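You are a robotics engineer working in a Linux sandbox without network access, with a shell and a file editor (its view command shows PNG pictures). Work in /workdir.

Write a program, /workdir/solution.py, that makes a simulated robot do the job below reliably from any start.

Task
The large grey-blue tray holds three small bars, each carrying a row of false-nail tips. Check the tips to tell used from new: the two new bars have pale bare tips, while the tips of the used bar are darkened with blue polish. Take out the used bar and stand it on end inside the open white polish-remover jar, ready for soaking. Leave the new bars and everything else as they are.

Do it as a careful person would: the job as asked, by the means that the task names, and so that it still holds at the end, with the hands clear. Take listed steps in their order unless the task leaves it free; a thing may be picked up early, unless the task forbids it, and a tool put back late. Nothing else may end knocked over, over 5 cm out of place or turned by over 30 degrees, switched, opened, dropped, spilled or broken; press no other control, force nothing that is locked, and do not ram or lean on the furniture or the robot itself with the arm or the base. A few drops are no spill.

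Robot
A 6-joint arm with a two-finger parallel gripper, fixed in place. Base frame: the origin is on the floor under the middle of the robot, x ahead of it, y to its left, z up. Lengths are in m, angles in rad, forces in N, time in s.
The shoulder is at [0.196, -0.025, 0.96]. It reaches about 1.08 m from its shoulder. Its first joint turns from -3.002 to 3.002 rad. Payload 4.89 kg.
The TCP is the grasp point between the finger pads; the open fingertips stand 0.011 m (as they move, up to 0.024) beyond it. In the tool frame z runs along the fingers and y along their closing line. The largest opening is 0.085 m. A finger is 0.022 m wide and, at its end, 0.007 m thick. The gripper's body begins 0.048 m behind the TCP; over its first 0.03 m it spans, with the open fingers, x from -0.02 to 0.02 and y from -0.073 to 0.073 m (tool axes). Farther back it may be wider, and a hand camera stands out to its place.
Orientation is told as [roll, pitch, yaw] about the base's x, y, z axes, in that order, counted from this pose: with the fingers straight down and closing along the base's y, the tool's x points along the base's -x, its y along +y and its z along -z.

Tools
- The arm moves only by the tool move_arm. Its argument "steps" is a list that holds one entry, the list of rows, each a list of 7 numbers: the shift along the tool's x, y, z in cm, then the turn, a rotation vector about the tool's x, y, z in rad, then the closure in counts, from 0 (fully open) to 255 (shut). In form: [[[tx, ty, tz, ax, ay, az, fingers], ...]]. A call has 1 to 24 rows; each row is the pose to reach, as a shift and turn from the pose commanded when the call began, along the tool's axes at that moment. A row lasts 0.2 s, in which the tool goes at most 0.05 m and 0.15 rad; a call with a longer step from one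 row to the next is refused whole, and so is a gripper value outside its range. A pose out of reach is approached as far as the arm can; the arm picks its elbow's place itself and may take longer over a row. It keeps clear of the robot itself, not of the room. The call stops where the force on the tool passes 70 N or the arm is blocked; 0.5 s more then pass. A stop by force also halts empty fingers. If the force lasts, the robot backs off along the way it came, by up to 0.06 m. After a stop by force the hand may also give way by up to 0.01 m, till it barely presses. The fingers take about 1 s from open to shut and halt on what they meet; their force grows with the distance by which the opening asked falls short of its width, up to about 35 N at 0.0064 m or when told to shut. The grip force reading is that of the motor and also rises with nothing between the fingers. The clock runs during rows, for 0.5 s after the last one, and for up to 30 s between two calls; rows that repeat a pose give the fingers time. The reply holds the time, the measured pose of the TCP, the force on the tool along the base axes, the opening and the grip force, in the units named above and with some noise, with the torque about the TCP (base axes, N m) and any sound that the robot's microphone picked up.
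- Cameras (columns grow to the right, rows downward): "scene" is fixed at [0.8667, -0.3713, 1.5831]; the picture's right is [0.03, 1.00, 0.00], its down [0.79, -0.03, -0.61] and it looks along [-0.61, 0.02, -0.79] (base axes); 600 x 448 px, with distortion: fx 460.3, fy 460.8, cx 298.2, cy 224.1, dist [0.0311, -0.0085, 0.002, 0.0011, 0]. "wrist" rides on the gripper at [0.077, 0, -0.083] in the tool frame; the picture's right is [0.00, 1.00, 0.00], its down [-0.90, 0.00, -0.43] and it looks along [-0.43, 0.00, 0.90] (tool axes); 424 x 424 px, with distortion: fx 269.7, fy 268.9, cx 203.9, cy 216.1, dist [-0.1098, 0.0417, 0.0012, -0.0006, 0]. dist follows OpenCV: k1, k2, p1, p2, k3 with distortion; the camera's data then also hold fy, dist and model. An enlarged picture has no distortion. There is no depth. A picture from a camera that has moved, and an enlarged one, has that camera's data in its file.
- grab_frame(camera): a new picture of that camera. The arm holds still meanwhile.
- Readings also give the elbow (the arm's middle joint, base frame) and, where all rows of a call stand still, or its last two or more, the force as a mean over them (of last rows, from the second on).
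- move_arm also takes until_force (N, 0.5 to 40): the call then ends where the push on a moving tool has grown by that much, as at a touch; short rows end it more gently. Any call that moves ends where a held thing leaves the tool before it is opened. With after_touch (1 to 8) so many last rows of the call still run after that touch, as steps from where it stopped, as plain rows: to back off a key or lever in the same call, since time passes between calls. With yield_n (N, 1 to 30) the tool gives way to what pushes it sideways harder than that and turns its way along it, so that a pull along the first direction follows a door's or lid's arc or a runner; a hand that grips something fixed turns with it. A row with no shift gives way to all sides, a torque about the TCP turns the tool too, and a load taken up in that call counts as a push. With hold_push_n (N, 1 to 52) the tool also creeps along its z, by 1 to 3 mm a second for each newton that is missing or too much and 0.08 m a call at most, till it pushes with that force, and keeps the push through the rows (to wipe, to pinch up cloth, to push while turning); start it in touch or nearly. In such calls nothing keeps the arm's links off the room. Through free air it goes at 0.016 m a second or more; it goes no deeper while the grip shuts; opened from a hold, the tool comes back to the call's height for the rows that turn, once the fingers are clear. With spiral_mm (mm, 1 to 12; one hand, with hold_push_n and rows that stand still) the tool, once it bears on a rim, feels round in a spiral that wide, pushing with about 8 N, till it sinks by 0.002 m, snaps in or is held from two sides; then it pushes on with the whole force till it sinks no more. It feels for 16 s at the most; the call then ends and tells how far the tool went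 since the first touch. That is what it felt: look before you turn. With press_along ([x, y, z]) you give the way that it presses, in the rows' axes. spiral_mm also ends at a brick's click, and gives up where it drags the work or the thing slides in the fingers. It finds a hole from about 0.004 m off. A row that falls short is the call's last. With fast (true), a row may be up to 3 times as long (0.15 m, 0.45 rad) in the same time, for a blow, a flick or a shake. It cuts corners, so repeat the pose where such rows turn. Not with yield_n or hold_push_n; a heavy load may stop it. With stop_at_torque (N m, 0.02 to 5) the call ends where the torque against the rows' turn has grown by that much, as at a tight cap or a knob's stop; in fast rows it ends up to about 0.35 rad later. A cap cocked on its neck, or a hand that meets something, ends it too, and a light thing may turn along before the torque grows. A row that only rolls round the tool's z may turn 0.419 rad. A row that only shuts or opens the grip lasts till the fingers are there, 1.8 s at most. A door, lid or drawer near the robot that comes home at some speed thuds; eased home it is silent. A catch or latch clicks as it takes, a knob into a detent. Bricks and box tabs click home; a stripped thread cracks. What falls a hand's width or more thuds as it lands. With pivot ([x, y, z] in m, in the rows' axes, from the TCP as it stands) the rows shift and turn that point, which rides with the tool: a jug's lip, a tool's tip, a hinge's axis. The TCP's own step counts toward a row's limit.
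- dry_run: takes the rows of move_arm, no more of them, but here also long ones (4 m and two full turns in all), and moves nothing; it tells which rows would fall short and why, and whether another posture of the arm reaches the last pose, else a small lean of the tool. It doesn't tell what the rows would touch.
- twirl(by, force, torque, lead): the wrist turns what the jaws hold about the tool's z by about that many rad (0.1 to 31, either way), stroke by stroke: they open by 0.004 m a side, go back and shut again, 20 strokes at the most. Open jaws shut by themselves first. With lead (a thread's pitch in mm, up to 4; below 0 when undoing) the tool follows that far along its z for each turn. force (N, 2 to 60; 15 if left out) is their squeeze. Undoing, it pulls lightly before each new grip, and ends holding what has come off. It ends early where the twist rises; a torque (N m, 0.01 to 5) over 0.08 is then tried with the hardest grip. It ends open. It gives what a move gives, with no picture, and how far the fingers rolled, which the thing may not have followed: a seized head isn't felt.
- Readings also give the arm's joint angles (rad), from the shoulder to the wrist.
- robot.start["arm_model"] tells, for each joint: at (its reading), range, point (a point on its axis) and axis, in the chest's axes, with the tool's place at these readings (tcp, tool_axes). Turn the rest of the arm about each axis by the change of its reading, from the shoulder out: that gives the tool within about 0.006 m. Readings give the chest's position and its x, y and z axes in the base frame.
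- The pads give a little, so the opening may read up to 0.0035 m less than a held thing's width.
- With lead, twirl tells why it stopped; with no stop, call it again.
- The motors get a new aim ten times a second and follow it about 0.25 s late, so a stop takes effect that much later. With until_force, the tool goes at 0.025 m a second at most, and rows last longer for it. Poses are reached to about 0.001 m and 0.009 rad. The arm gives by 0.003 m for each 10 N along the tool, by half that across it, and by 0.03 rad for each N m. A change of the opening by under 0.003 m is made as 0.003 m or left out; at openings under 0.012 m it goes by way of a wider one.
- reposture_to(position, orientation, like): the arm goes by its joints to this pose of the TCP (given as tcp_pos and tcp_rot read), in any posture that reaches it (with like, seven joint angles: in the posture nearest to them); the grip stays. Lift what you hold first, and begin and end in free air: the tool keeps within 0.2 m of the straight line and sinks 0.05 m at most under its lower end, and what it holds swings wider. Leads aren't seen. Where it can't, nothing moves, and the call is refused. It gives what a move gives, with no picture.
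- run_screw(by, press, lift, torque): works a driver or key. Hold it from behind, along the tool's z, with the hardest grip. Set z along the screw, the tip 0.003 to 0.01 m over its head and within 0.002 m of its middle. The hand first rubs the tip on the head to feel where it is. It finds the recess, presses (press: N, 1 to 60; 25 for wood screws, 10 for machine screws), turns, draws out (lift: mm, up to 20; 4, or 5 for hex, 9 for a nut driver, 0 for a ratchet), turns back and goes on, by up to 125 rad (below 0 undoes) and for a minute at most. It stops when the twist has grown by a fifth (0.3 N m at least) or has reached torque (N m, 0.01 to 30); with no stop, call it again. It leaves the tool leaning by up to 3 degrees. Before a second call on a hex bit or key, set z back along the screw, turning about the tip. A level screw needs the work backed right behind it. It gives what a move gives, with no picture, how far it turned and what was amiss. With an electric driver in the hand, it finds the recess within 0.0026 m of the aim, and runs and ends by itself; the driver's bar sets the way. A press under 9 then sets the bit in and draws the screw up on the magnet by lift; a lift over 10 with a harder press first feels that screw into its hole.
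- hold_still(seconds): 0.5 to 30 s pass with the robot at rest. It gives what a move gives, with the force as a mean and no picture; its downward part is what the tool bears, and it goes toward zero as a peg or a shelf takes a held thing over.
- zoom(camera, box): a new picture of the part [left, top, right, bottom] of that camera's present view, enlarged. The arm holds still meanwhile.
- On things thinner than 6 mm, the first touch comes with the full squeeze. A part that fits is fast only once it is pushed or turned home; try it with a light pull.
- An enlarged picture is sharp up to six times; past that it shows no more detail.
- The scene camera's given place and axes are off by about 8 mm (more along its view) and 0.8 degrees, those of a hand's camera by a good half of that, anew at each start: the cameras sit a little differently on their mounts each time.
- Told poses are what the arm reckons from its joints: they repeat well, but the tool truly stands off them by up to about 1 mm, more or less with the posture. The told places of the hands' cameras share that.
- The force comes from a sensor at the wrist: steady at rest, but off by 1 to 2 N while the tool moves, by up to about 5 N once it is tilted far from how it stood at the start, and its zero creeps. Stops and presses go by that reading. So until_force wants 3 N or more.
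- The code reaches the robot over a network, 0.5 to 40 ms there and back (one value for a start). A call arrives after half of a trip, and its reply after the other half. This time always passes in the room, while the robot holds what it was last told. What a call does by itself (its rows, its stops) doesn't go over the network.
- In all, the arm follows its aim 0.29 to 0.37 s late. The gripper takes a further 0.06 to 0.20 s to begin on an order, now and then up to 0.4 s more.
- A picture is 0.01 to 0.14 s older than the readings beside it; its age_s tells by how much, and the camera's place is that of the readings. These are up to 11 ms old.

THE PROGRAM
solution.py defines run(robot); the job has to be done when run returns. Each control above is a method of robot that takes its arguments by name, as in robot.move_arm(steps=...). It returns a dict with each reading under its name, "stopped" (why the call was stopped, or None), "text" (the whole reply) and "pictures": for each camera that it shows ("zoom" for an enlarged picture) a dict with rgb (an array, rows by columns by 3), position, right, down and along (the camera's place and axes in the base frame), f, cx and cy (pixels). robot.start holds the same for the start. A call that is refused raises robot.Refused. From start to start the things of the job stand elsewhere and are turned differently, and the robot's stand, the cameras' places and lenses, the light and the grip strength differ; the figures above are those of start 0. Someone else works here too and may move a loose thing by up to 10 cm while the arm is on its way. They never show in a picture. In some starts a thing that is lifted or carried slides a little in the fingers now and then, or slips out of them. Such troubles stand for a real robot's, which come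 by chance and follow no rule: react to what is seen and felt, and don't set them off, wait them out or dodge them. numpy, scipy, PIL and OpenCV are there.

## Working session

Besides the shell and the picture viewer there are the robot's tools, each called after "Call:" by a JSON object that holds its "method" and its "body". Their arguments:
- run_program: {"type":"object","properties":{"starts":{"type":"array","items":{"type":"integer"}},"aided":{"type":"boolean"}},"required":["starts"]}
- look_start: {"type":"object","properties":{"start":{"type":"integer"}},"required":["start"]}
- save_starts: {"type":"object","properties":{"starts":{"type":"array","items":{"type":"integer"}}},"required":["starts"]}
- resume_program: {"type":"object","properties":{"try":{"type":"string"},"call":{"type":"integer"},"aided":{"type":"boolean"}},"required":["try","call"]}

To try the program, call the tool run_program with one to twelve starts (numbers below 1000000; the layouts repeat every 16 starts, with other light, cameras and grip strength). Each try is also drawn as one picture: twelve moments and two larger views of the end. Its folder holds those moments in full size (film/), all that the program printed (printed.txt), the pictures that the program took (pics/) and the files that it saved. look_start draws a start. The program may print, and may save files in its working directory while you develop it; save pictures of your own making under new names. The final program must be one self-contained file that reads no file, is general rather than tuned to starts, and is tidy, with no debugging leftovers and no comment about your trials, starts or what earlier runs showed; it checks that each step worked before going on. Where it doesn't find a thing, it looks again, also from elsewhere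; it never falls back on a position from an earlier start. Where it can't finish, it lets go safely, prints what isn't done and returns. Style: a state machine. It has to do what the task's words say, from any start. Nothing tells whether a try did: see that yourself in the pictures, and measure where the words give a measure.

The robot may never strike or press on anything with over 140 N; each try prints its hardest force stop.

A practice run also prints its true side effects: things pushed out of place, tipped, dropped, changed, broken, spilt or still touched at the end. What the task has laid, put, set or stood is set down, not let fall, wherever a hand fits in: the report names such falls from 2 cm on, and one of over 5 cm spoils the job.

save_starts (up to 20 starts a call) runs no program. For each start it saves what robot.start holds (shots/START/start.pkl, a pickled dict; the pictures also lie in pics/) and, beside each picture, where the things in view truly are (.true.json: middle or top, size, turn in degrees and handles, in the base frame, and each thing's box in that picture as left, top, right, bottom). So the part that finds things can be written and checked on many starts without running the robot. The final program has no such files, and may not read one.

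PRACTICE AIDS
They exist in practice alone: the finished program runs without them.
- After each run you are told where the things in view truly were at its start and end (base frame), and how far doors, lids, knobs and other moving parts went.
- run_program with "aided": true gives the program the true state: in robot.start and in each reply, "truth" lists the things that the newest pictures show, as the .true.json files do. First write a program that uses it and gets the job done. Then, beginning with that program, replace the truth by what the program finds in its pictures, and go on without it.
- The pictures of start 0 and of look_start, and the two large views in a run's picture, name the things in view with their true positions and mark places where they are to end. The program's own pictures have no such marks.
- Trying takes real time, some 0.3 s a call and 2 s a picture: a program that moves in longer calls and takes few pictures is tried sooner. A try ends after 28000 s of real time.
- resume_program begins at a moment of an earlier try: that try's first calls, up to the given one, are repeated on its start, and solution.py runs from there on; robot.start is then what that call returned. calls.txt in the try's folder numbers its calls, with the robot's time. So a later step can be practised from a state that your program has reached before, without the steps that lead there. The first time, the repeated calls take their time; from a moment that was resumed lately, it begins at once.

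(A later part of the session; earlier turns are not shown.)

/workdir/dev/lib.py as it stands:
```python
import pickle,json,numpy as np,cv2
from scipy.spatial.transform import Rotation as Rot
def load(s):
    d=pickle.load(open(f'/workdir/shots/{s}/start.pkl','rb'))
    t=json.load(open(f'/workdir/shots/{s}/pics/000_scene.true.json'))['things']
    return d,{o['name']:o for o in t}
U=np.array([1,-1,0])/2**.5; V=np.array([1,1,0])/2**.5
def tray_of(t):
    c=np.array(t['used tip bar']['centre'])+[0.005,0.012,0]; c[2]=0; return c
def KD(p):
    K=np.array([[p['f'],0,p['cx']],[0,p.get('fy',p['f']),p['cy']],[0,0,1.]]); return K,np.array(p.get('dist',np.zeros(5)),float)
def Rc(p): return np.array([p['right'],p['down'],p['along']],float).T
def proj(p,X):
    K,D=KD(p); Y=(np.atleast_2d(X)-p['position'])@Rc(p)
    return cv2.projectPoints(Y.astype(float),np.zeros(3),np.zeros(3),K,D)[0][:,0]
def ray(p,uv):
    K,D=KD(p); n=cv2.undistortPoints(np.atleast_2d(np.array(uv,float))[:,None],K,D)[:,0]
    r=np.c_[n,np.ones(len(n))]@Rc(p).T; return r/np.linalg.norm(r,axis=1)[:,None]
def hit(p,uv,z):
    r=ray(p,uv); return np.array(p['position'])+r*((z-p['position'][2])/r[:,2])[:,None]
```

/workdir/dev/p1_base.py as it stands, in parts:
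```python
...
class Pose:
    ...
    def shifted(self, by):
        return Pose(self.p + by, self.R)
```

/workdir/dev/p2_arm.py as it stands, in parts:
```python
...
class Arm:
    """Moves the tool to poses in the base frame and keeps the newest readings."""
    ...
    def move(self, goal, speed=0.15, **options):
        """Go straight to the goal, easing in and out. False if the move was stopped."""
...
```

Call:
{"method": "run_program", "body": {"starts": [0,2,3,5,7,9,13,14], "aided": true}}

```text
start 0: the program ran to its end; ended at 74 s after 71 calls; force stops 0; side effects: none; picture: runs/006_start0/film.png
truly, at the start (base frame, m): used tip bar middle [0.608, -0.452, 0.855], turned 45.0 degrees; remover jar top [0.603, -0.376, 0.85], turned 135.0 degrees; lipstick cap middle [0.487, -0.387, 0.898], turned -45.0 degrees; lipstick middle [0.487, -0.387, 0.879], turned -45.0 degrees
truly, at the end (base frame, m): used tip bar middle [0.6, -0.374, 0.896], turned -42.0 degrees; remover jar top [0.603, -0.376, 0.85], turned 135.0 degrees; nail remover jar middle [0.603, -0.376, 0.886], turned 135.0 degrees; powder case middle [0.58, -0.3, 0.871], turned -45.0 degrees; lipstick cap middle [0.487, -0.387, 0.898], turned -45.0 degrees; plastic tray middle [0.613, -0.44, 0.862], turned -45.0 degrees; lipstick middle [0.487, -0.387, 0.879], turned -45.0 degrees; bare tip bar middle [0.721, -0.466, 0.855], turned -45.0 degrees; bare tip bar middle [0.644, -0.544, 0.855], turned -45.0 degrees; lid middle [0.665, -0.707, 0.852], turned -45.0 degrees
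 intool [-0.037  0.001  0.113] 45.0 0 [0.092, 0.026, 0.018] jar [-0.052  0.038]
near open 0.0377 stop None bar [ 0.005 -0.012  0.009] intool [-0.024  0.     0.03 ] 45.0 0 [0.092, 0.026, 0.018] jar [-0.052  0.038]
at open 0.0377 stop None bar [ 0.005 -0.012  0.009] intool [-0.024 -0.     0.015] 45.0 0 [0.092, 0.026, 0.018] jar [-0.052  0.038]
shut open 0.0259 stop None bar [ 0.005 -0.012  0.009] intool [-0.024 -0.     0.015] 45.0 0 [0.092, 0.026, 0.018] jar [-0.052  0.038]
slift open 0.0259 stop None bar [ 0.005 -0.011  0.02 ] intool [-0.024 -0.     0.015] 45.0 1 [0.092, 0.026, 0.018] jar [-0.052  0.038]
scarry open 0.0259 stop None bar [ 0.005 -0.011  0.021] intool [-0.024  0.001  0.015] 25.0 0 [0.092, 0.026, 0.018] jar [-0.052  0.038]
shifted open 0.0379 stop None bar [ 0.005 -0.011  0.009] intool [-0.038  0.     0.113] 25.0 0 [0.092, 0.026, 0.018] jar [-0.052  0.038]
above open 0.0379 stop None bar [ 0.005 -0.011  0.009] intool [-0.043 -0.     0.121] 25.0 0 [0.092, 0.026, 0.018] jar [-0.052  0.038]
near open 0.0379 stop None bar [ 0.005 -0.011  0.009] intool [ 0.015 -0.     0.057] 25.0 0 [0.092, 0.026, 0.018] jar [-0.052  0.038]
at open 0.0379 stop None bar [ 0.005 -0.011  0.009] intool [0.026 0.    0.046] 25.0 0 [0.092, 0.026, 0.018] jar [-0.052  0.038]
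shut open 0.0259 stop None bar [ 0.005 -0.011  0.009] intool [0.026 0.001 0.046] 25.0 0 [0.092, 0.026, 0.018] jar [-0.052  0.038]
lift open 0.0259 stop None bar [ 0.005 -0.011  0.049] intool [0.026 0.    0.046] 25.0 0 [0.092, 0.026, 0.018] jar [-0.052  0.038]
lift2 open 0.0259 stop None bar [ 0.005 -0.011  0.189] intool [0.026 0.    0.046] 25.0 0 [0.092, 0.026, 0.018] jar [-0.052  0.038]
up open 0.0259 stop None bar [-0.054  0.04   0.161] intool [ 0.025 -0.001  0.046] 149.0 90 [0.092, 0.026, 0.018] jar [-0.052  0.038]
hover open 0.0259 stop None bar [-0.054  0.04   0.137] intool [0.025 0.    0.046] 14.0 90 [0.092, 0.026, 0.018] jar [-0.052  0.038]
slid [ 0.0003 -0.     -0.0007]
half open 0.0259 stop None bar [-0.054  0.04   0.106] intool [ 0.026 -0.     0.046] 158.0 90 [0.092, 0.026, 0.018] jar [-0.052  0.038]
in open 0.0259 stop None bar [-0.054  0.04   0.056] intool [0.025 0.    0.046] 7.0 90 [0.092, 0.026, 0.018] jar [-0.052  0.038]
released open 0.0401 stop None bar [-0.056  0.037  0.05 ] intool [ 0.029 -0.003  0.051] -42.0 90 [0.092, 0.026, 0.018] jar [-0.052  0.038]
end open 0.0401 stop None bar [-0.056  0.037  0.05 ] intool [ 0.104 -0.002  0.148] -42.0 90 [0.092, 0.026, 0.018] jar [-0.052  0.038]

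start 2: the program ran to its end; ended at 56 s after 52 calls; force stops 0; side effects: none; picture: runs/006_start2/film.png
truly, at the start (base frame, m): used tip bar middle [0.537, -0.382, 0.855], turned 45.0 degrees; remover jar top [0.479, -0.341, 0.85], turned 59.0 degrees; powder case middle [0.509, -0.229, 0.871], turned -45.0 degrees
truly, at the end (base frame, m): used tip bar middle [0.478, -0.337, 0.896], turned -143.0 degrees; remover jar top [0.479, -0.341, 0.85], turned 59.0 degrees; lipstick cap middle [0.416, -0.317, 0.898], turned -45.0 degrees; nail remover jar middle [0.479, -0.341, 0.886], turned 59.0 degrees; powder case middle [0.509, -0.229, 0.871], turned -45.0 degrees; lipstick middle [0.416, -0.317, 0.879], turned -45.0 degrees; plastic tray middle [0.542, -0.37, 0.862], turned -45.0 degrees; bare tip bar middle [0.651, -0.396, 0.855], turned -45.0 degrees; bare tip bar middle [0.573, -0.474, 0.855], turned -45.0 degrees; lid middle [0.594, -0.636, 0.852], turned -45.0 degrees
view [-0.     0.061  0.24 ] 0.085 1.64
view0 open 0.0853 stop None bar [ 0.005 -0.012  0.009] intool [-0.036  0.005  0.24 ] 45.0 0 [0.092, 0.026, 0.018] jar [-0.065 -0.024]
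view [-0.045  0.038  0.236] 0.079 0.02
view1 open 0.0853 stop None bar [ 0.005 -0.012  0.009] intool [-0.027 -0.013  0.236] 45.0 0 [0.092, 0.026, 0.018] jar [-0.065 -0.024]
view [0.03  0.03  0.195] 0.082 -1.54
view2 open 0.0853 stop None bar [ 0.005 -0.012  0.009] intool [ 0.005 -0.004  0.192] 45.0 0 [0.092, 0.026, 0.018] jar [-0.065 -0.024]
view [-0.041  0.043  0.212] 0.082 -1.47
view3 open 0.0853 stop None bar [ 0.005 -0.012  0.009] intool [-0.001 -0.006  0.214] 45.0 0 [0.092, 0.026, 0.018] jar [-0.065 -0.024]
above open 0.0381 stop None bar [ 0.005 -0.012  0.009] intool [-0.031  0.001  0.124] 45.0 0 [0.092, 0.026, 0.018] jar [-0.065 -0.024]
near open 0.0381 stop None bar [ 0.005 -0.012  0.009] intool [ 0.02  -0.001  0.055] 45.0 0 [0.092, 0.026, 0.018] jar [-0.065 -0.024]
at open 0.0381 stop None bar [ 0.005 -0.012  0.009] intool [0.027 0.    0.043] 45.0 0 [0.092, 0.026, 0.018] jar [-0.065 -0.024]
shut open 0.0258 stop None bar [ 0.005 -0.012  0.009] intool [0.027 0.    0.043] 45.0 0 [0.092, 0.026, 0.018] jar [-0.065 -0.024]
lift open 0.0258 stop None bar [ 0.005 -0.012  0.049] intool [0.028 0.    0.043] 45.0 0 [0.092, 0.026, 0.018] jar [-0.065 -0.024]
lift2 open 0.0258 stop None bar [ 0.004 -0.011  0.189] intool [0.027 0.    0.043] 45.0 0 [0.092, 0.026, 0.018] jar [-0.065 -0.024]
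up open 0.0258 stop None bar [-0.066 -0.022  0.161] intool [0.027 0.    0.043] 176.0 90 [0.092, 0.026, 0.018] jar [-0.065 -0.024]
hover open 0.0258 stop None bar [-0.066 -0.022  0.136] intool [0.027 0.    0.043] 178.0 90 [0.092, 0.026, 0.018] jar [-0.065 -0.024]
slid [ 0.0001 -0.0001 -0.0003]
half open 0.0258 stop None bar [-0.066 -0.023  0.106] intool [ 0.027 -0.     0.044] -137.0 90 [0.092, 0.026, 0.018] jar [-0.065 -0.024]
in open 0.0258 stop None bar [-0.066 -0.023  0.057] intool [ 0.027 -0.     0.043] -138.0 90 [0.092, 0.026, 0.018] jar [-0.065 -0.024]
released open 0.0394 stop None bar [-0.069 -0.022  0.05 ] intool [ 0.034 -0.002  0.046] -143.0 90 [0.092, 0.026, 0.018] jar [-0.065 -0.024]
end open 0.0394 stop None bar [-0.069 -0.022  0.05 ] intool [ 0.114 -0.002  0.135] -143.0 90 [0.092, 0.026, 0.018] jar [-0.065 -0.024]

start 3: the program ran to its end; ended at 53 s after 52 calls; force stops 0; side effects: none; picture: runs/006_start3/film.png
truly, at the start (base frame, m): used tip bar middle [0.502, -0.417, 0.855], turned 45.0 degrees; remover jar top [0.429, -0.404, 0.85], turned -146.0 degrees; powder case middle [0.474, -0.264, 0.871], turned -45.0 degrees; lipstick cap middle [0.381, -0.352, 0.898], turned -45.0 degrees; nail remover jar middle [0.429, -0.404, 0.886], turned -146.0 degrees; lipstick middle [0.381, -0.352, 0.879], turned -45.0 degrees; plastic tray middle [0.507, -0.405, 0.862], turned -45.0 degrees; bare tip bar middle [0.615, -0.431, 0.855], turned -45.0 degrees; bare tip bar middle [0.538, -0.509, 0.855], turned -45.0 degrees; face mask box middle [0.803, -0.336, 0.824], turned -51.0 degrees; plastic mug middle [0.792, -0.426, 0.848], turned 125.0 degrees
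truly, at the end (base frame, m): used tip bar middle [0.429, -0.404, 0.896], turned 25.0 degrees; remover jar top [0.429, -0.404, 0.85], turned -146.0 degrees; lipstick cap middle [0.381, -0.352, 0.898], turned -45.0 degrees; nail remover jar middle [0.429, -0.404, 0.886], turned -146.0 degrees; lipstick middle [0.381, -0.352, 0.879], turned -45.0 degrees; powder case middle [0.474, -0.264, 0.871], turned -45.0 degrees; plastic tray middle [0.507, -0.405, 0.862], turned -45.0 degrees; bare tip bar middle [0.538, -0.509, 0.855], turned -45.0 degrees; bare tip bar middle [0.615, -0.431, 0.855], turned -45.0 degrees; lid middle [0.559, -0.672, 0.852], turned -45.0 degrees
view [0.    0.061 0.24 ] 0.123 1.56
view0 open 0.0851 stop None bar [ 0.005 -0.012  0.009] intool [-0.035  0.005  0.239] 45.0 0 [0.092, 0.026, 0.018] jar [-0.056 -0.054]
view [-0.045  0.038  0.236] 0.106 -0.07
view1 open 0.0851 stop None bar [ 0.005 -0.012  0.009] intool [-0.028 -0.014  0.236] 45.0 0 [0.092, 0.026, 0.018] jar [-0.056 -0.054]
view [0.03  0.03  0.195] 0.104 -1.61
view2 open 0.0851 stop None bar [ 0.005 -0.012  0.009] intool [ 0.004 -0.004  0.192] 45.0 0 [0.092, 0.026, 0.018] jar [-0.056 -0.054]
view [-0.041  0.043  0.212] 0.126 -1.57
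view3 open 0.0851 stop None bar [ 0.005 -0.012  0.009] intool [-0.    -0.006  0.215] 45.0 0 [0.092, 0.026, 0.018] jar [-0.056 -0.054]
above open 0.0381 stop None bar [ 0.005 -0.012  0.009] intool [-0.031  0.001  0.124] 45.0 0 [0.092, 0.026, 0.018] jar [-0.056 -0.054]
near open 0.0381 stop None bar [ 0.005 -0.012  0.009] intool [0.019 0.    0.056] 45.0 0 [0.092, 0.026, 0.018] jar [-0.056 -0.054]
at open 0.0381 stop None bar [ 0.005 -0.012  0.009] intool [ 0.029 -0.     0.044] 45.0 0 [0.092, 0.026, 0.018] jar [-0.056 -0.054]
shut open 0.0259 stop None bar [ 0.005 -0.012  0.009] intool [ 0.028 -0.001  0.043] 46.0 0 [0.092, 0.026, 0.018] jar [-0.056 -0.054]
lift open 0.0259 stop None bar [ 0.005 -0.011  0.049] intool [ 0.028 -0.     0.042] 46.0 0 [0.092, 0.026, 0.018] jar [-0.056 -0.054]
lift2 open 0.0259 stop None bar [ 0.004 -0.011  0.189] intool [ 0.028 -0.     0.043] 46.0 0 [0.092, 0.026, 0.018] jar [-0.056 -0.054]
up open 0.0259 stop None bar [-0.055 -0.055  0.161] intool [0.026 0.    0.045] 73.0 94 [0.092, 0.026, 0.018] jar [-0.056 -0.054]
hover open 0.0259 stop None bar [-0.054 -0.054  0.136] intool [0.027 0.    0.045] 73.0 94 [0.092, 0.026, 0.018] jar [-0.056 -0.054]
slid [-0.      0.0028  0.0003]
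half open 0.0259 stop None bar [-0.057 -0.054  0.106] intool [0.026 0.    0.045] 66.0 94 [0.092, 0.026, 0.018] jar [-0.056 -0.054]
in open 0.0259 stop None bar [-0.057 -0.053  0.056] intool [ 0.026 -0.     0.045] 73.0 94 [0.092, 0.026, 0.018] jar [-0.056 -0.054]
released open 0.0395 stop None bar [-0.057 -0.055  0.05 ] intool [ 0.03  -0.     0.051] -106.0 90 [0.092, 0.026, 0.018] jar [-0.056 -0.054]
end open 0.0395 stop None bar [-0.056 -0.054  0.05 ] intool [0.111 0.    0.139] 25.0 90 [0.092, 0.026, 0.018] jar [-0.056 -0.054]

start 5: the program ran to its end; ended at 97 s after 85 calls; force stops 0; side effects: none; picture: runs/006_start5/film.png
truly, at the start (base frame, m): used tip bar middle [0.573, -0.488, 0.855], turned 45.0 degrees; remover jar top [0.493, -0.387, 0.85], turned -128.0 degrees; powder case middle [0.545, -0.335, 0.871], turned -45.0 degrees; nail remover jar middle [0.493, -0.387, 0.886], turned -128.0 degrees; lipstick cap middle [0.451, -0.423, 0.898], turned -45.0 degrees; lipstick middle [0.451, -0.423, 0.879], turned -45.0 degrees; plastic tray middle [0.578, -0.476, 0.862], turned -45.0 degrees
truly, at the end (base frame, m): used tip bar middle [0.493, -0.387, 0.896], turned 46.0 degrees; remover jar top [0.493, -0.387, 0.85], turned -128.0 degrees; nail remover jar middle [0.493, -0.387, 0.886], turned -128.0 degrees; lipstick cap middle [0.451, -0.423, 0.898], turned -45.0 degrees; powder case middle [0.545, -0.335, 0.871], turned -45.0 degrees; lipstick middle [0.451, -0.423, 0.879], turned -45.0 degrees; plastic tray middle [0.578, -0.476, 0.862], turned -45.0 degrees; bare tip bar middle [0.686, -0.502, 0.855], turned -45.0 degrees; bare tip bar middle [0.608, -0.58, 0.855], turned -45.0 degrees
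truly, parts that move: keepsake box lid turns from 0 (shut) to 125 (open) degrees: -0 at the start, -0 to -0 on the way, -0 at the end
[-0.004  0.056  0.009] intool [-0.013  0.001  0.117] 45.0 0 [0.092, 0.026, 0.018] jar [-0.123  0.003]
near open 0.0384 stop None bar [-0.004  0.056  0.009] intool [-0.001 -0.     0.033] 45.0 0 [0.092, 0.026, 0.018] jar [-0.123  0.003]
at open 0.0384 stop None bar [-0.004  0.056  0.009] intool [ 0.001 -0.     0.018] 45.0 0 [0.092, 0.026, 0.018] jar [-0.123  0.003]
shut open 0.0259 stop None bar [-0.004  0.056  0.009] intool [ 0.001 -0.     0.018] 45.0 0 [0.092, 0.026, 0.018] jar [-0.123  0.003]
slift open 0.0259 stop None bar [-0.004  0.057  0.021] intool [ 0.001 -0.     0.018] 45.0 0 [0.092, 0.026, 0.018] jar [-0.123  0.003]
scarry open 0.0259 stop None bar [-0.011  0.035  0.021] intool [ 0.001 -0.     0.017] 45.0 0 [0.092, 0.026, 0.018] jar [-0.123  0.003]
shifted open 0.0379 stop None bar [-0.011  0.035  0.009] intool [-0.013 -0.     0.118] 45.0 0 [0.092, 0.026, 0.018] jar [-0.123  0.003]
above open 0.0379 stop None bar [-0.011  0.035  0.009] intool [-0.021 -0.     0.126] 45.0 0 [0.092, 0.026, 0.018] jar [-0.123  0.003]
near open 0.0379 stop None bar [-0.011  0.035  0.009] intool [0.023 0.    0.052] 45.0 0 [0.092, 0.026, 0.018] jar [-0.123  0.003]
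at open 0.0379 stop None bar [-0.011  0.035  0.009] intool [0.03  0.    0.041] 45.0 0 [0.092, 0.026, 0.018] jar [-0.123  0.003]
shut open 0.0259 stop None bar [-0.011  0.035  0.009] intool [0.03  0.001 0.041] 45.0 0 [0.092, 0.026, 0.018] jar [-0.123  0.003]
lift open 0.0259 stop None bar [-0.011  0.035  0.049] intool [0.031 0.    0.041] 45.0 0 [0.092, 0.026, 0.018] jar [-0.123  0.003]
lift2 open 0.0259 stop None bar [-0.012  0.036  0.189] intool [0.03 0.   0.04] 45.0 0 [0.092, 0.026, 0.018] jar [-0.123  0.003]
up open 0.0259 stop None bar [-0.123  0.004  0.16 ] intool [0.03  0.001 0.042] 71.0 93 [0.092, 0.026, 0.018] jar [-0.123  0.003]
hover open 0.0259 stop None bar [-0.123  0.003  0.136] intool [0.03  0.001 0.042] 71.0 93 [0.092, 0.026, 0.018] jar [-0.123  0.003]
slid [0.0002 0.0015 0.0007]
half open 0.0259 stop None bar [-0.124  0.005  0.104] intool [0.031 0.001 0.043] 80.0 93 [0.092, 0.026, 0.018] jar [-0.123  0.003]
in open 0.0259 stop None bar [-0.124  0.004  0.056] intool [0.03  0.    0.042] 71.0 93 [0.092, 0.026, 0.018] jar [-0.123  0.003]
released open 0.0401 stop None bar [-0.123  0.003  0.05 ] intool [0.034 0.001 0.047] -105.0 90 [0.092, 0.026, 0.018] jar [-0.123  0.003]
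end open 0.0401 stop None bar [-0.123  0.003  0.05 ] intool [0.119 0.001 0.13 ] 46.0 90 [0.092, 0.026, 0.018] jar [-0.123  0.003]

start 7: the program ran to its end; ended at 89 s after 86 calls; force stops 0; side effects: none; picture: runs/006_start7/film.png
truly, at the start (base frame, m): used tip bar middle [0.538, -0.523, 0.855], turned 45.0 degrees; remover jar top [0.56, -0.414, 0.85], turned -56.0 degrees; lipstick cap middle [0.416, -0.458, 0.898], turned -45.0 degrees; powder case middle [0.509, -0.37, 0.871], turned -45.0 degrees; lipstick middle [0.416, -0.458, 0.879], turned -45.0 degrees; nail remover jar middle [0.56, -0.414, 0.886], turned -56.0 degrees; plastic tray middle [0.543, -0.511, 0.862], turned -45.0 degrees; bare tip bar middle [0.651, -0.537, 0.855], turned -45.0 degrees; bare tip bar middle [0.573, -0.615, 0.855], turned -45.0 degrees
truly, at the end (base frame, m): used tip bar middle [0.563, -0.413, 0.896], turned 86.0 degrees; remover jar top [0.56, -0.414, 0.85], turned -56.0 degrees; nail remover jar middle [0.56, -0.414, 0.886], turned -56.0 degrees; powder case middle [0.509, -0.37, 0.871], turned -45.0 degrees; lipstick cap middle [0.416, -0.458, 0.898], turned -45.0 degrees; plastic tray middle [0.543, -0.511, 0.862], turned -45.0 degrees; lipstick middle [0.416, -0.458, 0.879], turned -45.0 degrees; bare tip bar middle [0.651, -0.537, 0.855], turned -45.0 degrees; bare tip bar middle [0.573, -0.615, 0.855], turned -45.0 degrees; face mask box middle [0.838, -0.442, 0.824], turned -51.0 degrees; plastic mug middle [0.827, -0.532, 0.848], turned 125.0 degrees
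l [-0.027 -0.001  0.116] 45.0 0 [0.092, 0.026, 0.018] jar [-0.057  0.081]
near open 0.0381 stop None bar [-0.051 -0.058  0.009] intool [-0.003  0.     0.034] 45.0 0 [0.092, 0.026, 0.018] jar [-0.057  0.081]
at open 0.0381 stop None bar [-0.051 -0.058  0.009] intool [0.001 0.    0.02 ] 45.0 0 [0.092, 0.026, 0.018] jar [-0.057  0.081]
shut open 0.0261 stop None bar [-0.051 -0.058  0.009] intool [0.001 0.    0.021] 45.0 0 [0.092, 0.026, 0.018] jar [-0.057  0.081]
slift open 0.0261 stop None bar [-0.051 -0.058  0.02 ] intool [0.002 0.    0.02 ] 45.0 0 [0.092, 0.026, 0.018] jar [-0.057  0.081]
scarry open 0.0261 stop None bar [-0.052 -0.059  0.02 ] intool [ 0.001 -0.     0.021] -15.0 0 [0.092, 0.026, 0.018] jar [-0.057  0.081]
shifted open 0.0381 stop None bar [-0.051 -0.058  0.009] intool [-0.026 -0.     0.116] -15.0 0 [0.092, 0.026, 0.018] jar [-0.057  0.081]
above open 0.0381 stop None bar [-0.051 -0.058  0.009] intool [-0.031  0.001  0.124] -15.0 0 [0.092, 0.026, 0.018] jar [-0.057  0.081]
near open 0.0381 stop None bar [-0.051 -0.058  0.009] intool [ 0.019 -0.001  0.055] -15.0 0 [0.092, 0.026, 0.018] jar [-0.057  0.081]
at open 0.0381 stop None bar [-0.051 -0.058  0.009] intool [ 0.028 -0.     0.044] -15.0 0 [0.092, 0.026, 0.018] jar [-0.057  0.081]
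shut open 0.0261 stop None bar [-0.051 -0.058  0.009] intool [ 0.028 -0.     0.044] -15.0 0 [0.092, 0.026, 0.018] jar [-0.057  0.081]
lift open 0.0261 stop None bar [-0.052 -0.059  0.049] intool [ 0.028 -0.     0.044] -15.0 0 [0.092, 0.026, 0.018] jar [-0.057  0.081]
lift2 open 0.0261 stop None bar [-0.052 -0.058  0.189] intool [ 0.028 -0.     0.044] -15.0 0 [0.092, 0.026, 0.018] jar [-0.057  0.081]
up open 0.0261 stop None bar [-0.057  0.081  0.162] intool [ 0.026 -0.     0.044] -48.0 90 [0.092, 0.026, 0.018] jar [-0.057  0.081]
hover open 0.0261 stop None bar [-0.057  0.081  0.137] intool [ 0.027 -0.001  0.044] 180.0 90 [0.092, 0.026, 0.018] jar [-0.057  0.081]
slid [ 0.0006  0.0007 -0.0007]
half open 0.0261 stop None bar [-0.057  0.082  0.107] intool [0.027 0.001 0.044] 180.0 90 [0.092, 0.026, 0.018] jar [-0.057  0.081]
in open 0.0261 stop None bar [-0.057  0.083  0.057] intool [0.027 0.    0.044] 179.0 90 [0.092, 0.026, 0.018] jar [-0.057  0.081]
released open 0.0399 stop None bar [-0.055  0.083  0.05 ] intool [0.032 0.001 0.049] 86.0 90 [0.092, 0.026, 0.018] jar [-0.057  0.081]
end open 0.0399 stop None bar [-0.055  0.083  0.05 ] intool [0.113 0.001 0.138] 86.0 90 [0.092, 0.026, 0.018] jar [-0.057  0.081]

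start 9: the program ran to its end; ended at 68 s after 69 calls; force stops 0; side effects: none; picture: runs/006_start9/film.png
truly, at the start (base frame, m): used tip bar middle [0.537, -0.453, 0.855], turned 45.0 degrees; remover jar top [0.556, -0.345, 0.85], turned -144.0 degrees; powder case middle [0.509, -0.3, 0.871], turned -45.0 degrees
truly, at the end (base frame, m): used tip bar middle [0.558, -0.342, 0.896], turned 38.0 degrees; remover jar top [0.556, -0.345, 0.85], turned -144.0 degrees; nail remover jar middle [0.556, -0.345, 0.886], turned -144.0 degrees; powder case middle [0.509, -0.3, 0.871], turned -45.0 degrees; lipstick cap middle [0.416, -0.387, 0.898], turned -45.0 degrees; plastic tray middle [0.542, -0.441, 0.862], turned -45.0 degrees; lipstick middle [0.416, -0.387, 0.879], turned -45.0 degrees; bare tip bar middle [0.651, -0.467, 0.855], turned -45.0 degrees; bare tip bar middle [0.573, -0.544, 0.855], turned -45.0 degrees; face mask box middle [0.838, -0.371, 0.824], turned -51.0 degrees; plastic mug middle [0.827, -0.462, 0.848], turned 125.0 degrees
2  0.009] intool [-0.013  0.     0.117] 45.0 0 [0.092, 0.026, 0.018] jar [-0.058  0.078]
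near open 0.0376 stop None bar [ 0.005 -0.012  0.009] intool [-0.001  0.     0.034] 45.0 0 [0.092, 0.026, 0.018] jar [-0.058  0.078]
at open 0.0376 stop None bar [ 0.005 -0.012  0.009] intool [ 0.    -0.     0.017] 45.0 0 [0.092, 0.026, 0.018] jar [-0.058  0.078]
shut open 0.0259 stop None bar [ 0.004 -0.011  0.009] intool [-0.001  0.     0.018] 45.0 0 [0.092, 0.026, 0.018] jar [-0.058  0.078]
slift open 0.0259 stop None bar [ 0.005 -0.011  0.022] intool [-0.     0.     0.017] 45.0 0 [0.092, 0.026, 0.018] jar [-0.058  0.078]
scarry open 0.0259 stop None bar [ 0.006 -0.011  0.021] intool [-0.     0.     0.017] 15.0 1 [0.092, 0.026, 0.018] jar [-0.058  0.078]
shifted open 0.0381 stop None bar [ 0.006 -0.011  0.009] intool [-0.014 -0.002  0.118] 15.0 0 [0.092, 0.026, 0.018] jar [-0.058  0.078]
above open 0.0381 stop None bar [ 0.006 -0.011  0.009] intool [-0.031  0.001  0.124] 15.0 0 [0.092, 0.026, 0.018] jar [-0.058  0.078]
near open 0.0381 stop None bar [ 0.006 -0.011  0.009] intool [ 0.019 -0.     0.054] 15.0 0 [0.092, 0.026, 0.018] jar [-0.058  0.078]
at open 0.0381 stop None bar [ 0.006 -0.011  0.009] intool [0.028 0.    0.044] 15.0 0 [0.092, 0.026, 0.018] jar [-0.058  0.078]
shut open 0.0259 stop None bar [ 0.006 -0.011  0.009] intool [0.028 0.    0.044] 15.0 0 [0.092, 0.026, 0.018] jar [-0.058  0.078]
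lift open 0.0259 stop None bar [ 0.006 -0.011  0.049] intool [0.028 0.    0.043] 15.0 0 [0.092, 0.026, 0.018] jar [-0.058  0.078]
lift2 open 0.0259 stop None bar [ 0.006 -0.011  0.188] intool [0.028 0.    0.044] 15.0 0 [0.092, 0.026, 0.018] jar [-0.058  0.078]
up open 0.0259 stop None bar [-0.058  0.081  0.162] intool [0.027 0.001 0.043] -134.0 89 [0.092, 0.026, 0.018] jar [-0.058  0.078]
hover open 0.0259 stop None bar [-0.059  0.078  0.136] intool [0.028 0.    0.044] 139.0 90 [0.092, 0.026, 0.018] jar [-0.058  0.078]
slid [ 0.     -0.0002  0.    ]
half open 0.0259 stop None bar [-0.059  0.08   0.106] intool [0.028 0.001 0.043] 138.0 90 [0.092, 0.026, 0.018] jar [-0.058  0.078]
in open 0.0259 stop None bar [-0.059  0.08   0.057] intool [0.027 0.    0.043] -130.0 89 [0.092, 0.026, 0.018] jar [-0.058  0.078]
released open 0.0400 stop None bar [-0.059  0.081  0.05 ] intool [0.034 0.001 0.047] 38.0 90 [0.092, 0.026, 0.018] jar [-0.058  0.078]
end open 0.0400 stop None bar [-0.059  0.081  0.05 ] intool [0.113 0.002 0.137] 38.0 90 [0.092, 0.026, 0.018] jar [-0.058  0.078]

start 13: the program ran to its end; ended at 74 s after 87 calls; force stops 20, the hardest at 132 N; side effects: pressed on the robot itself with the arm or base; picture: runs/006_start13/film.png
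truly, at the start (base frame, m): used tip bar middle [0.573, -0.488, 0.855], turned 45.0 degrees; lipstick cap middle [0.451, -0.423, 0.898], turned -45.0 degrees
truly, at the end (base frame, m): used tip bar middle [0.573, -0.488, 0.855], turned 45.0 degrees
[ 0.005 -0.012  0.009] intool [-0.263  0.069  0.435] 45.0 0 [0.092, 0.026, 0.018] jar [-0.063  0.026]
near open 0.0379 stop stopped in row 4: the force on the tool passed its limit at 85 N (the  bar [ 0.005 -0.012  0.009] intool [-0.275  0.067  0.424] 45.0 0 [0.092, 0.026, 0.018] jar [-0.063  0.026]
at open 0.0384 stop stopped in row 3: the force on the tool changed by as much as was aske bar [ 0.005 -0.012  0.009] intool [-0.28   0.058  0.423] 45.0 0 [0.092, 0.026, 0.018] jar [-0.063  0.026]
shut open 0.0000 stop stopped in row 4: the held thing left the tool; the commanded pose is  bar [ 0.005 -0.012  0.009] intool [-0.284  0.058  0.422] 45.0 0 [0.092, 0.026, 0.018] jar [-0.063  0.026]
slift open 0.0000 stop stopped in row 7: the force on the tool passed its limit at 86 N (the  bar [ 0.005 -0.012  0.009] intool [-0.312  0.041  0.403] 45.0 0 [0.092, 0.026, 0.018] jar [-0.063  0.026]
scarry open 0.0000 stop stopped in row 7: the force on the tool passed its limit at 90 N (the  bar [ 0.005 -0.012  0.009] intool [-0.327  0.016  0.385] 45.0 0 [0.092, 0.026, 0.018] jar [-0.063  0.026]
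shifted open 0.0355 stop None bar [ 0.005 -0.012  0.009] intool [-0.313  0.045  0.471] 45.0 0 [0.092, 0.026, 0.018] jar [-0.063  0.026]
above open 0.0372 stop stopped in row 3: the force on the tool passed its limit at 86 N (the  bar [ 0.005 -0.012  0.009] intool [-0.304  0.066  0.471] 45.0 0 [0.092, 0.026, 0.018] jar [-0.063  0.026]
near open 0.0379 stop stopped in row 4: the force on the tool passed its limit at 70 N (the  bar [ 0.005 -0.012  0.009] intool [-0.31   0.078  0.463] 45.0 0 [0.092, 0.026, 0.018] jar [-0.063  0.026]
at open 0.0379 stop stopped in row 3: the force on the tool changed by as much as was aske bar [ 0.005 -0.012  0.009] intool [-0.312  0.071  0.463] 45.0 0 [0.092, 0.026, 0.018] jar [-0.063  0.026]
shut open 0.0000 stop None bar [ 0.005 -0.012  0.009] intool [-0.314  0.062  0.462] 45.0 0 [0.092, 0.026, 0.018] jar [-0.063  0.026]
slift open 0.0000 stop stopped in row 7: the force on the tool passed its limit at 86 N (the  bar [ 0.005 -0.012  0.009] intool [-0.317  0.052  0.453] 45.0 0 [0.092, 0.026, 0.018] jar [-0.063  0.026]
scarry open 0.0004 stop stopped in row 7: the force on the tool passed its limit at 91 N (the  bar [ 0.005 -0.012  0.009] intool [-0.311  0.059  0.451] 45.0 0 [0.092, 0.026, 0.018] jar [-0.063  0.026]
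shifted open 0.0372 stop None bar [ 0.005 -0.012  0.009] intool [-0.316  0.062  0.474] 45.0 0 [0.092, 0.026, 0.018] jar [-0.063  0.026]

start 14: the program ran to its end; ended at 104 s after 88 calls; force stops 0; side effects: none; picture: runs/006_start14/film.png
truly, at the start (base frame, m): used tip bar middle [0.502, -0.417, 0.855], turned 45.0 degrees; remover jar top [0.511, -0.327, 0.85], turned -36.0 degrees; powder case middle [0.474, -0.264, 0.871], turned -45.0 degrees
truly, at the end (base frame, m): used tip bar middle [0.514, -0.325, 0.896], turned 93.0 degrees; remover jar top [0.511, -0.327, 0.85], turned -36.0 degrees; nail remover jar middle [0.511, -0.327, 0.886], turned -36.0 degrees; powder case middle [0.474, -0.264, 0.871], turned -45.0 degrees; lipstick cap middle [0.38, -0.352, 0.898], turned -45.0 degrees; plastic tray middle [0.507, -0.405, 0.862], turned -45.0 degrees; lipstick middle [0.38, -0.352, 0.879], turned -45.0 degrees; bare tip bar middle [0.615, -0.431, 0.855], turned -45.0 degrees; bare tip bar middle [0.537, -0.509, 0.855], turned -45.0 degrees; lid middle [0.559, -0.672, 0.852], turned -45.0 degrees
 [0.001 0.049 0.009] intool [ 0.027 -0.     0.122] 45.0 0 [0.092, 0.026, 0.018] jar [-0.052  0.058]
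near open 0.0318 stop None bar [0.001 0.049 0.009] intool [ 0.039 -0.     0.039] 45.0 0 [0.092, 0.026, 0.018] jar [-0.052  0.058]
at open 0.0318 stop None bar [0.001 0.049 0.009] intool [ 0.04  -0.     0.024] 45.0 0 [0.092, 0.026, 0.018] jar [-0.052  0.058]
shut open 0.0259 stop None bar [0.002 0.05  0.009] intool [0.041 0.001 0.024] 45.0 0 [0.092, 0.026, 0.018] jar [-0.052  0.058]
slift open 0.0259 stop None bar [0.001 0.051 0.02 ] intool [ 0.041 -0.     0.024] 44.0 1 [0.092, 0.026, 0.018] jar [-0.052  0.058]
scarry open 0.0259 stop None bar [-0.004  0.013  0.021] intool [0.041 0.001 0.024] -5.0 0 [0.092, 0.026, 0.018] jar [-0.052  0.058]
shifted open 0.0314 stop None bar [-0.005  0.015  0.009] intool [ 0.027 -0.     0.123] -5.0 0 [0.092, 0.026, 0.018] jar [-0.052  0.058]
above open 0.0377 stop None bar [-0.005  0.015  0.009] intool [-0.03  -0.     0.124] -5.0 0 [0.092, 0.026, 0.018] jar [-0.052  0.058]
near open 0.0377 stop None bar [-0.005  0.015  0.009] intool [ 0.019 -0.     0.055] -5.0 0 [0.092, 0.026, 0.018] jar [-0.052  0.058]
at open 0.0377 stop None bar [-0.005  0.015  0.009] intool [0.028 0.001 0.043] -5.0 0 [0.092, 0.026, 0.018] jar [-0.052  0.058]
shut open 0.0259 stop None bar [-0.004  0.014  0.009] intool [ 0.027 -0.001  0.043] -6.0 0 [0.092, 0.026, 0.018] jar [-0.052  0.058]
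lift open 0.0259 stop None bar [-0.004  0.014  0.049] intool [ 0.028 -0.001  0.043] -6.0 0 [0.092, 0.026, 0.018] jar [-0.052  0.058]
lift2 open 0.0259 stop None bar [-0.006  0.014  0.189] intool [ 0.028 -0.     0.044] -6.0 0 [0.092, 0.026, 0.018] jar [-0.052  0.058]
up open 0.0259 stop None bar [-0.052  0.059  0.163] intool [0.025 0.001 0.044] 177.0 90 [0.092, 0.026, 0.018] jar [-0.052  0.058]
hover open 0.0259 stop None bar [-0.053  0.059  0.137] intool [0.026 0.    0.043] 177.0 90 [0.092, 0.026, 0.018] jar [-0.052  0.058]
slid [ 0.0002  0.0008 -0.0016]
half open 0.0259 stop None bar [-0.053  0.06   0.107] intool [0.027 0.    0.043] 137.0 90 [0.092, 0.026, 0.018] jar [-0.052  0.058]
in open 0.0259 stop None bar [-0.052  0.059  0.058] intool [0.026 0.001 0.044] 137.0 90 [0.092, 0.026, 0.018] jar [-0.052  0.058]
released open 0.0396 stop None bar [-0.052  0.062  0.05 ] intool [0.033 0.002 0.048] 93.0 90 [0.092, 0.026, 0.018] jar [-0.052  0.058]
end open 0.0396 stop None bar [-0.052  0.062  0.05 ] intool [0.113 0.001 0.137] 93.0 90 [0.092, 0.026, 0.018] jar [-0.052  0.058]
```

View /workdir/runs/006_start13/film.png

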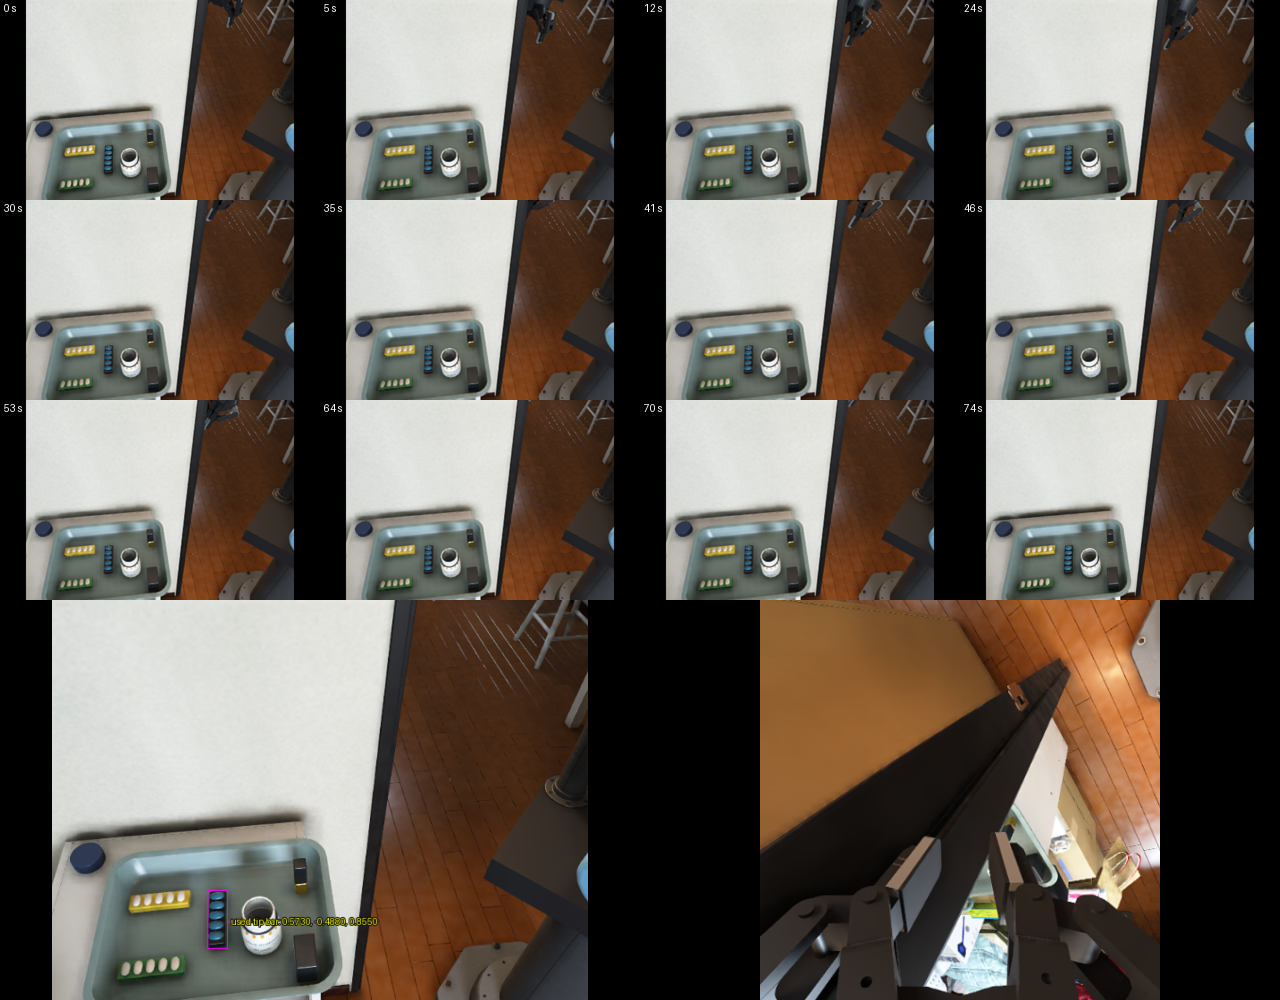

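```bash
cd /workdir; head -8 runs/006_start13/printed.txt | cut -c1-200; head -12 runs/006_start13/calls.txt; for s in 5 7 14; do echo $s; grep -E "^view[0-9]|MOVED|^above" runs/006_start$s/printed.txt | cut -c1-65 | head -7; done; cd dev; python3 -c "
import pickle,numpy as np
for tag,o,a,T in pickle.load(open('../runs/006_start13/log.pkl','rb'))[:8]:
    if a: print(tag,a[0],np.round(a[1][:,0],2))
"
```

```text
view [0.    0.061 0.24 ] 0.123 1.56
view0 open 0.0852 stop stopped in row 10: the force on the tool passed its limit at 105 N (th bar [ 0.005 -0.012  0.009] intool [-0.396  0.114  0.289] 45.0 0 [0.092, 0.026, 0.018] jar [-0.063  0.026]
view [-0.045  0.038  0.236] 0.104 -0.06
view1 open 0.0852 stop stopped in row 4: the force on the tool passed its limit at 101 N (the bar [ 0.005 -0.012  0.009] intool [-0.361  0.117  0.318] 45.0 0 [0.092, 0.026, 0.018] jar [-0.063  0.026]
view [0.03  0.03  0.195] 0.103 -1.61
view2 open 0.0852 stop stopped in row 4: the force on the tool passed its limit at 88 N (the  bar [ 0.005 -0.012  0.009] intool [-0.318  0.086  0.354] 45.0 0 [0.092, 0.026, 0.018] jar [-0.063  0.026]
view [-0.041  0.043  0.212] 0.126 -1.57
view3 open 0.0852 stop stopped in row 4: the force on the tool passed its limit at 81 N (the  bar [ 0.005 -0.012  0.009] intool [-0.314  0.087  0.356] 45.0 0 [0.092, 0.026, 0.018] jar [-0.063  0.026]
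1 0.0 s zoom
2 1.4 s move_arm
3 2.3 s move_arm
4 5.3 s move_arm
5 5.4 s grab_frame
6 5.4 s zoom
7 5.5 s zoom
8 7.1 s move_arm
9 7.2 s grab_frame
10 7.2 s zoom
11 7.2 s zoom
12 8.6 s move_arm
5
view0 open 0.0852 stop None bar [ 0.005 -0.012  0.009] intool [-0
view1 open 0.0852 stop None bar [ 0.005 -0.012  0.009] intool [-0
view2 open 0.0852 stop None bar [ 0.005 -0.012  0.009] intool [ 0
view3 open 0.0852 stop None bar [ 0.005 -0.012  0.009] intool [-0
above open 0.0379 stop None bar [ 0.005 -0.012  0.009] intool [-0
above open 0.0384 stop None bar [-0.004  0.056  0.009] intool [-0
above open 0.0379 stop None bar [-0.011  0.035  0.009] intool [-0
7
view0 open 0.0852 stop None bar [ 0.005 -0.012  0.009] intool [-0
view1 open 0.0852 stop None bar [ 0.005 -0.012  0.009] intool [-0
view2 open 0.0852 stop None bar [ 0.005 -0.012  0.009] intool [ 0
view3 open 0.0852 stop None bar [ 0.005 -0.012  0.009] intool [-0
above open 0.0381 stop None bar [ 0.005 -0.012  0.009] intool [-0
above open 0.0381 stop None bar [-0.051 -0.058  0.009] intool [-0
above open 0.0381 stop None bar [-0.051 -0.058  0.009] intool [-0
14
view0 open 0.0851 stop None bar [ 0.005 -0.012  0.009] intool [-0
view1 open 0.0851 stop None bar [ 0.005 -0.012  0.009] intool [-0
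view2 open 0.0851 stop None bar [ 0.005 -0.012  0.009] intool [ 0
view3 open 0.0851 stop None bar [ 0.005 -0.012  0.009] intool [ 0
above open 0.0381 stop None bar [ 0.005 -0.012  0.009] intool [0.
above open 0.0318 stop None bar [0.001 0.049 0.009] intool [ 0.02
above open 0.0377 stop None bar [-0.005  0.015  0.009] intool [-0
scenebar [ 0.0737 -0.4483  1.1162] [-1. -0.  0.]
view0 [ 0.1426 -0.4285  1.1096] [-0.92  0.37 -0.09]
view0bar [ 0.1426 -0.4285  1.1096] [-0.92  0.37 -0.09]
view0jar [ 0.1426 -0.4285  1.1096] [-0.92  0.37 -0.09]
view1 [ 0.1508 -0.4267  1.1064] [-0.9   0.41 -0.17]
view1bar [ 0.1508 -0.4267  1.1064] [-0.9   0.41 -0.17]
view1jar [ 0.1508 -0.4267  1.1064] [-0.9   0.41 -0.17]
```

```bash
cd /workdir; cat dev/p1_base.py dev/p2_arm.py dev/p4_plan.py > solution.py; cat >> solution.py <<'E'
def run(robot):
    U=np.array([1,-1,0])/2**.5; V=np.array([1,1,0])/2**.5
    a=Arm(robot); old=a._read
    def rd(o): old(o); print(o['stopped'],o['tcp_pos'],o['joint angles'],o['contact_force'],o['elbow'])
    a._read=rd
    a.move(a.pose.shifted(-.035*U)); robot.grab_frame(camera='scene')
    a.move(a.pose.shifted(.367*V)); robot.grab_frame(camera='scene')
E
cd dev; python3 -c "
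from lib import *
for s,uv in [(0,(362,110)),(1,(168,147)),(2,(166,119)),(6,(398,132)),(8,(468,220)),(10,(190,83)),(12,(103,147)),(14,(208,186))]:
    d,t=load(s); print(s,np.round(hit(d['pictures']['scene'],uv,0.8),3))
"
```

```text
0 [[-0.105 -0.171  0.8  ]]
1 [[-0.086 -0.171  0.8  ]]
2 [[-0.084 -0.196  0.8  ]]
6 [[-0.092 -0.167  0.8  ]]
8 [[-0.038 -0.164  0.8  ]]
10 [[-0.081 -0.185  0.8  ]]
12 [[-0.119 -0.174  0.8  ]]
14 [[-0.043 -0.172  0.8  ]]
```

Call:
{"method": "run_program", "body": {"starts": [13], "aided": true}}

```text
start 13: the program ran to its end; ended at 2 s after 4 calls; force stops 0; side effects: none; picture: runs/007_start13/film.png
truly, at the start (base frame, m): used tip bar middle [0.573, -0.488, 0.855], turned 45.0 degrees; lipstick cap middle [0.451, -0.423, 0.898], turned -45.0 degrees
truly, at the end (base frame, m): used tip bar middle [0.573, -0.488, 0.855], turned 45.0 degrees; lipstick cap middle [0.451, -0.423, 0.898], turned -45.0 degrees
None [0.057, -0.4319, 1.1162] [-1.894, -0.192, 0.0, 1.812, 1.62, 1.571, -1.894] [0.3, -0.5, 0.0] [0.0921, 0.0749, 1.3769]
None [0.0578, -0.4312, 1.1162] [-1.892, -0.194, 0.0, 1.813, 1.62, 1.571, -1.892] [-0.1, 0.1, 0.0] [0.0921, 0.0749, 1.3769]
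```

```bash
cd /workdir; cat dev/p1_base.py dev/p2_arm.py dev/p4_plan.py > solution.py; cat >> solution.py <<'E'
def run(robot):
    U=np.array([1,-1,0])/2**.5; V=np.array([1,1,0])/2**.5
    a=Arm(robot); old=a._read
    def rd(o): old(o); print(o['stopped'],o['tcp_pos'],o['joint angles'],[l for l in o['text'].split('\n') if l.split(':')[0] not in o],[k for k in o if k not in robot.start])
    a._read=rd
    def dry(d):
        t=a.pose.R.T@d*100
        print('dry',robot.dry_run(steps=[[[*(t*k/10).tolist(),0,0,0,0] for k in range(1,11)]])['text'])
    dry(.3*V)
    a.move(a.pose.shifted(-.035*U))
    dry(.3*V)
    a.move(a.pose.shifted(.367*V))
    dry(.3*V)
    a.move(a.pose.shifted(.1*V))
E
```

```text
(no output)
```

Call:
{"method": "run_program", "body": {"starts": [13], "aided": true}}

```text
start 13: the program ran to its end; ended at 3 s after 6 calls; force stops 0; side effects: none; picture: runs/008_start13/film.png
truly, at the start (base frame, m): used tip bar middle [0.573, -0.488, 0.855], turned 45.0 degrees; lipstick cap middle [0.451, -0.423, 0.898], turned -45.0 degrees
truly, at the end (base frame, m): used tip bar middle [0.573, -0.488, 0.855], turned 45.0 degrees; lipstick cap middle [0.451, -0.423, 0.898], turned -45.0 degrees
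dry every row is in reach
None [0.0571, -0.4318, 1.116] [-1.894, -0.192, 0.0, 1.812, 1.62, 1.571, -1.894] [] ['out of reach, approached as far as the arm can', "joints allow a turn about the tool's z of"]
dry would fall short: row 1, 2, 3, 4, 5, 6, 7, 8, 9, 10 (row 1: the arm would meet the robot's body; short by 0.029 m and 0.0 rad; another posture of the arm reaches the last pose)
None [0.0579, -0.4311, 1.1161] [-1.892, -0.194, 0.0, 1.813, 1.62, 1.571, -1.892] [] ['out of reach, approached as far as the arm can', "joints allow a turn about the tool's z of"]
dry would fall short: row 1, 2, 3, 4, 5, 6, 7, 8, 9, 10 (row 1: the arm would meet the robot's body; short by 0.03 m and 0.0 rad; another posture of the arm reaches the last pose)
None [0.0579, -0.4311, 1.1161] [-1.892, -0.194, 0.0, 1.813, 1.62, 1.571, -1.892] [] ['out of reach, approached as far as the arm can', "joints allow a turn about the tool's z of"]
```

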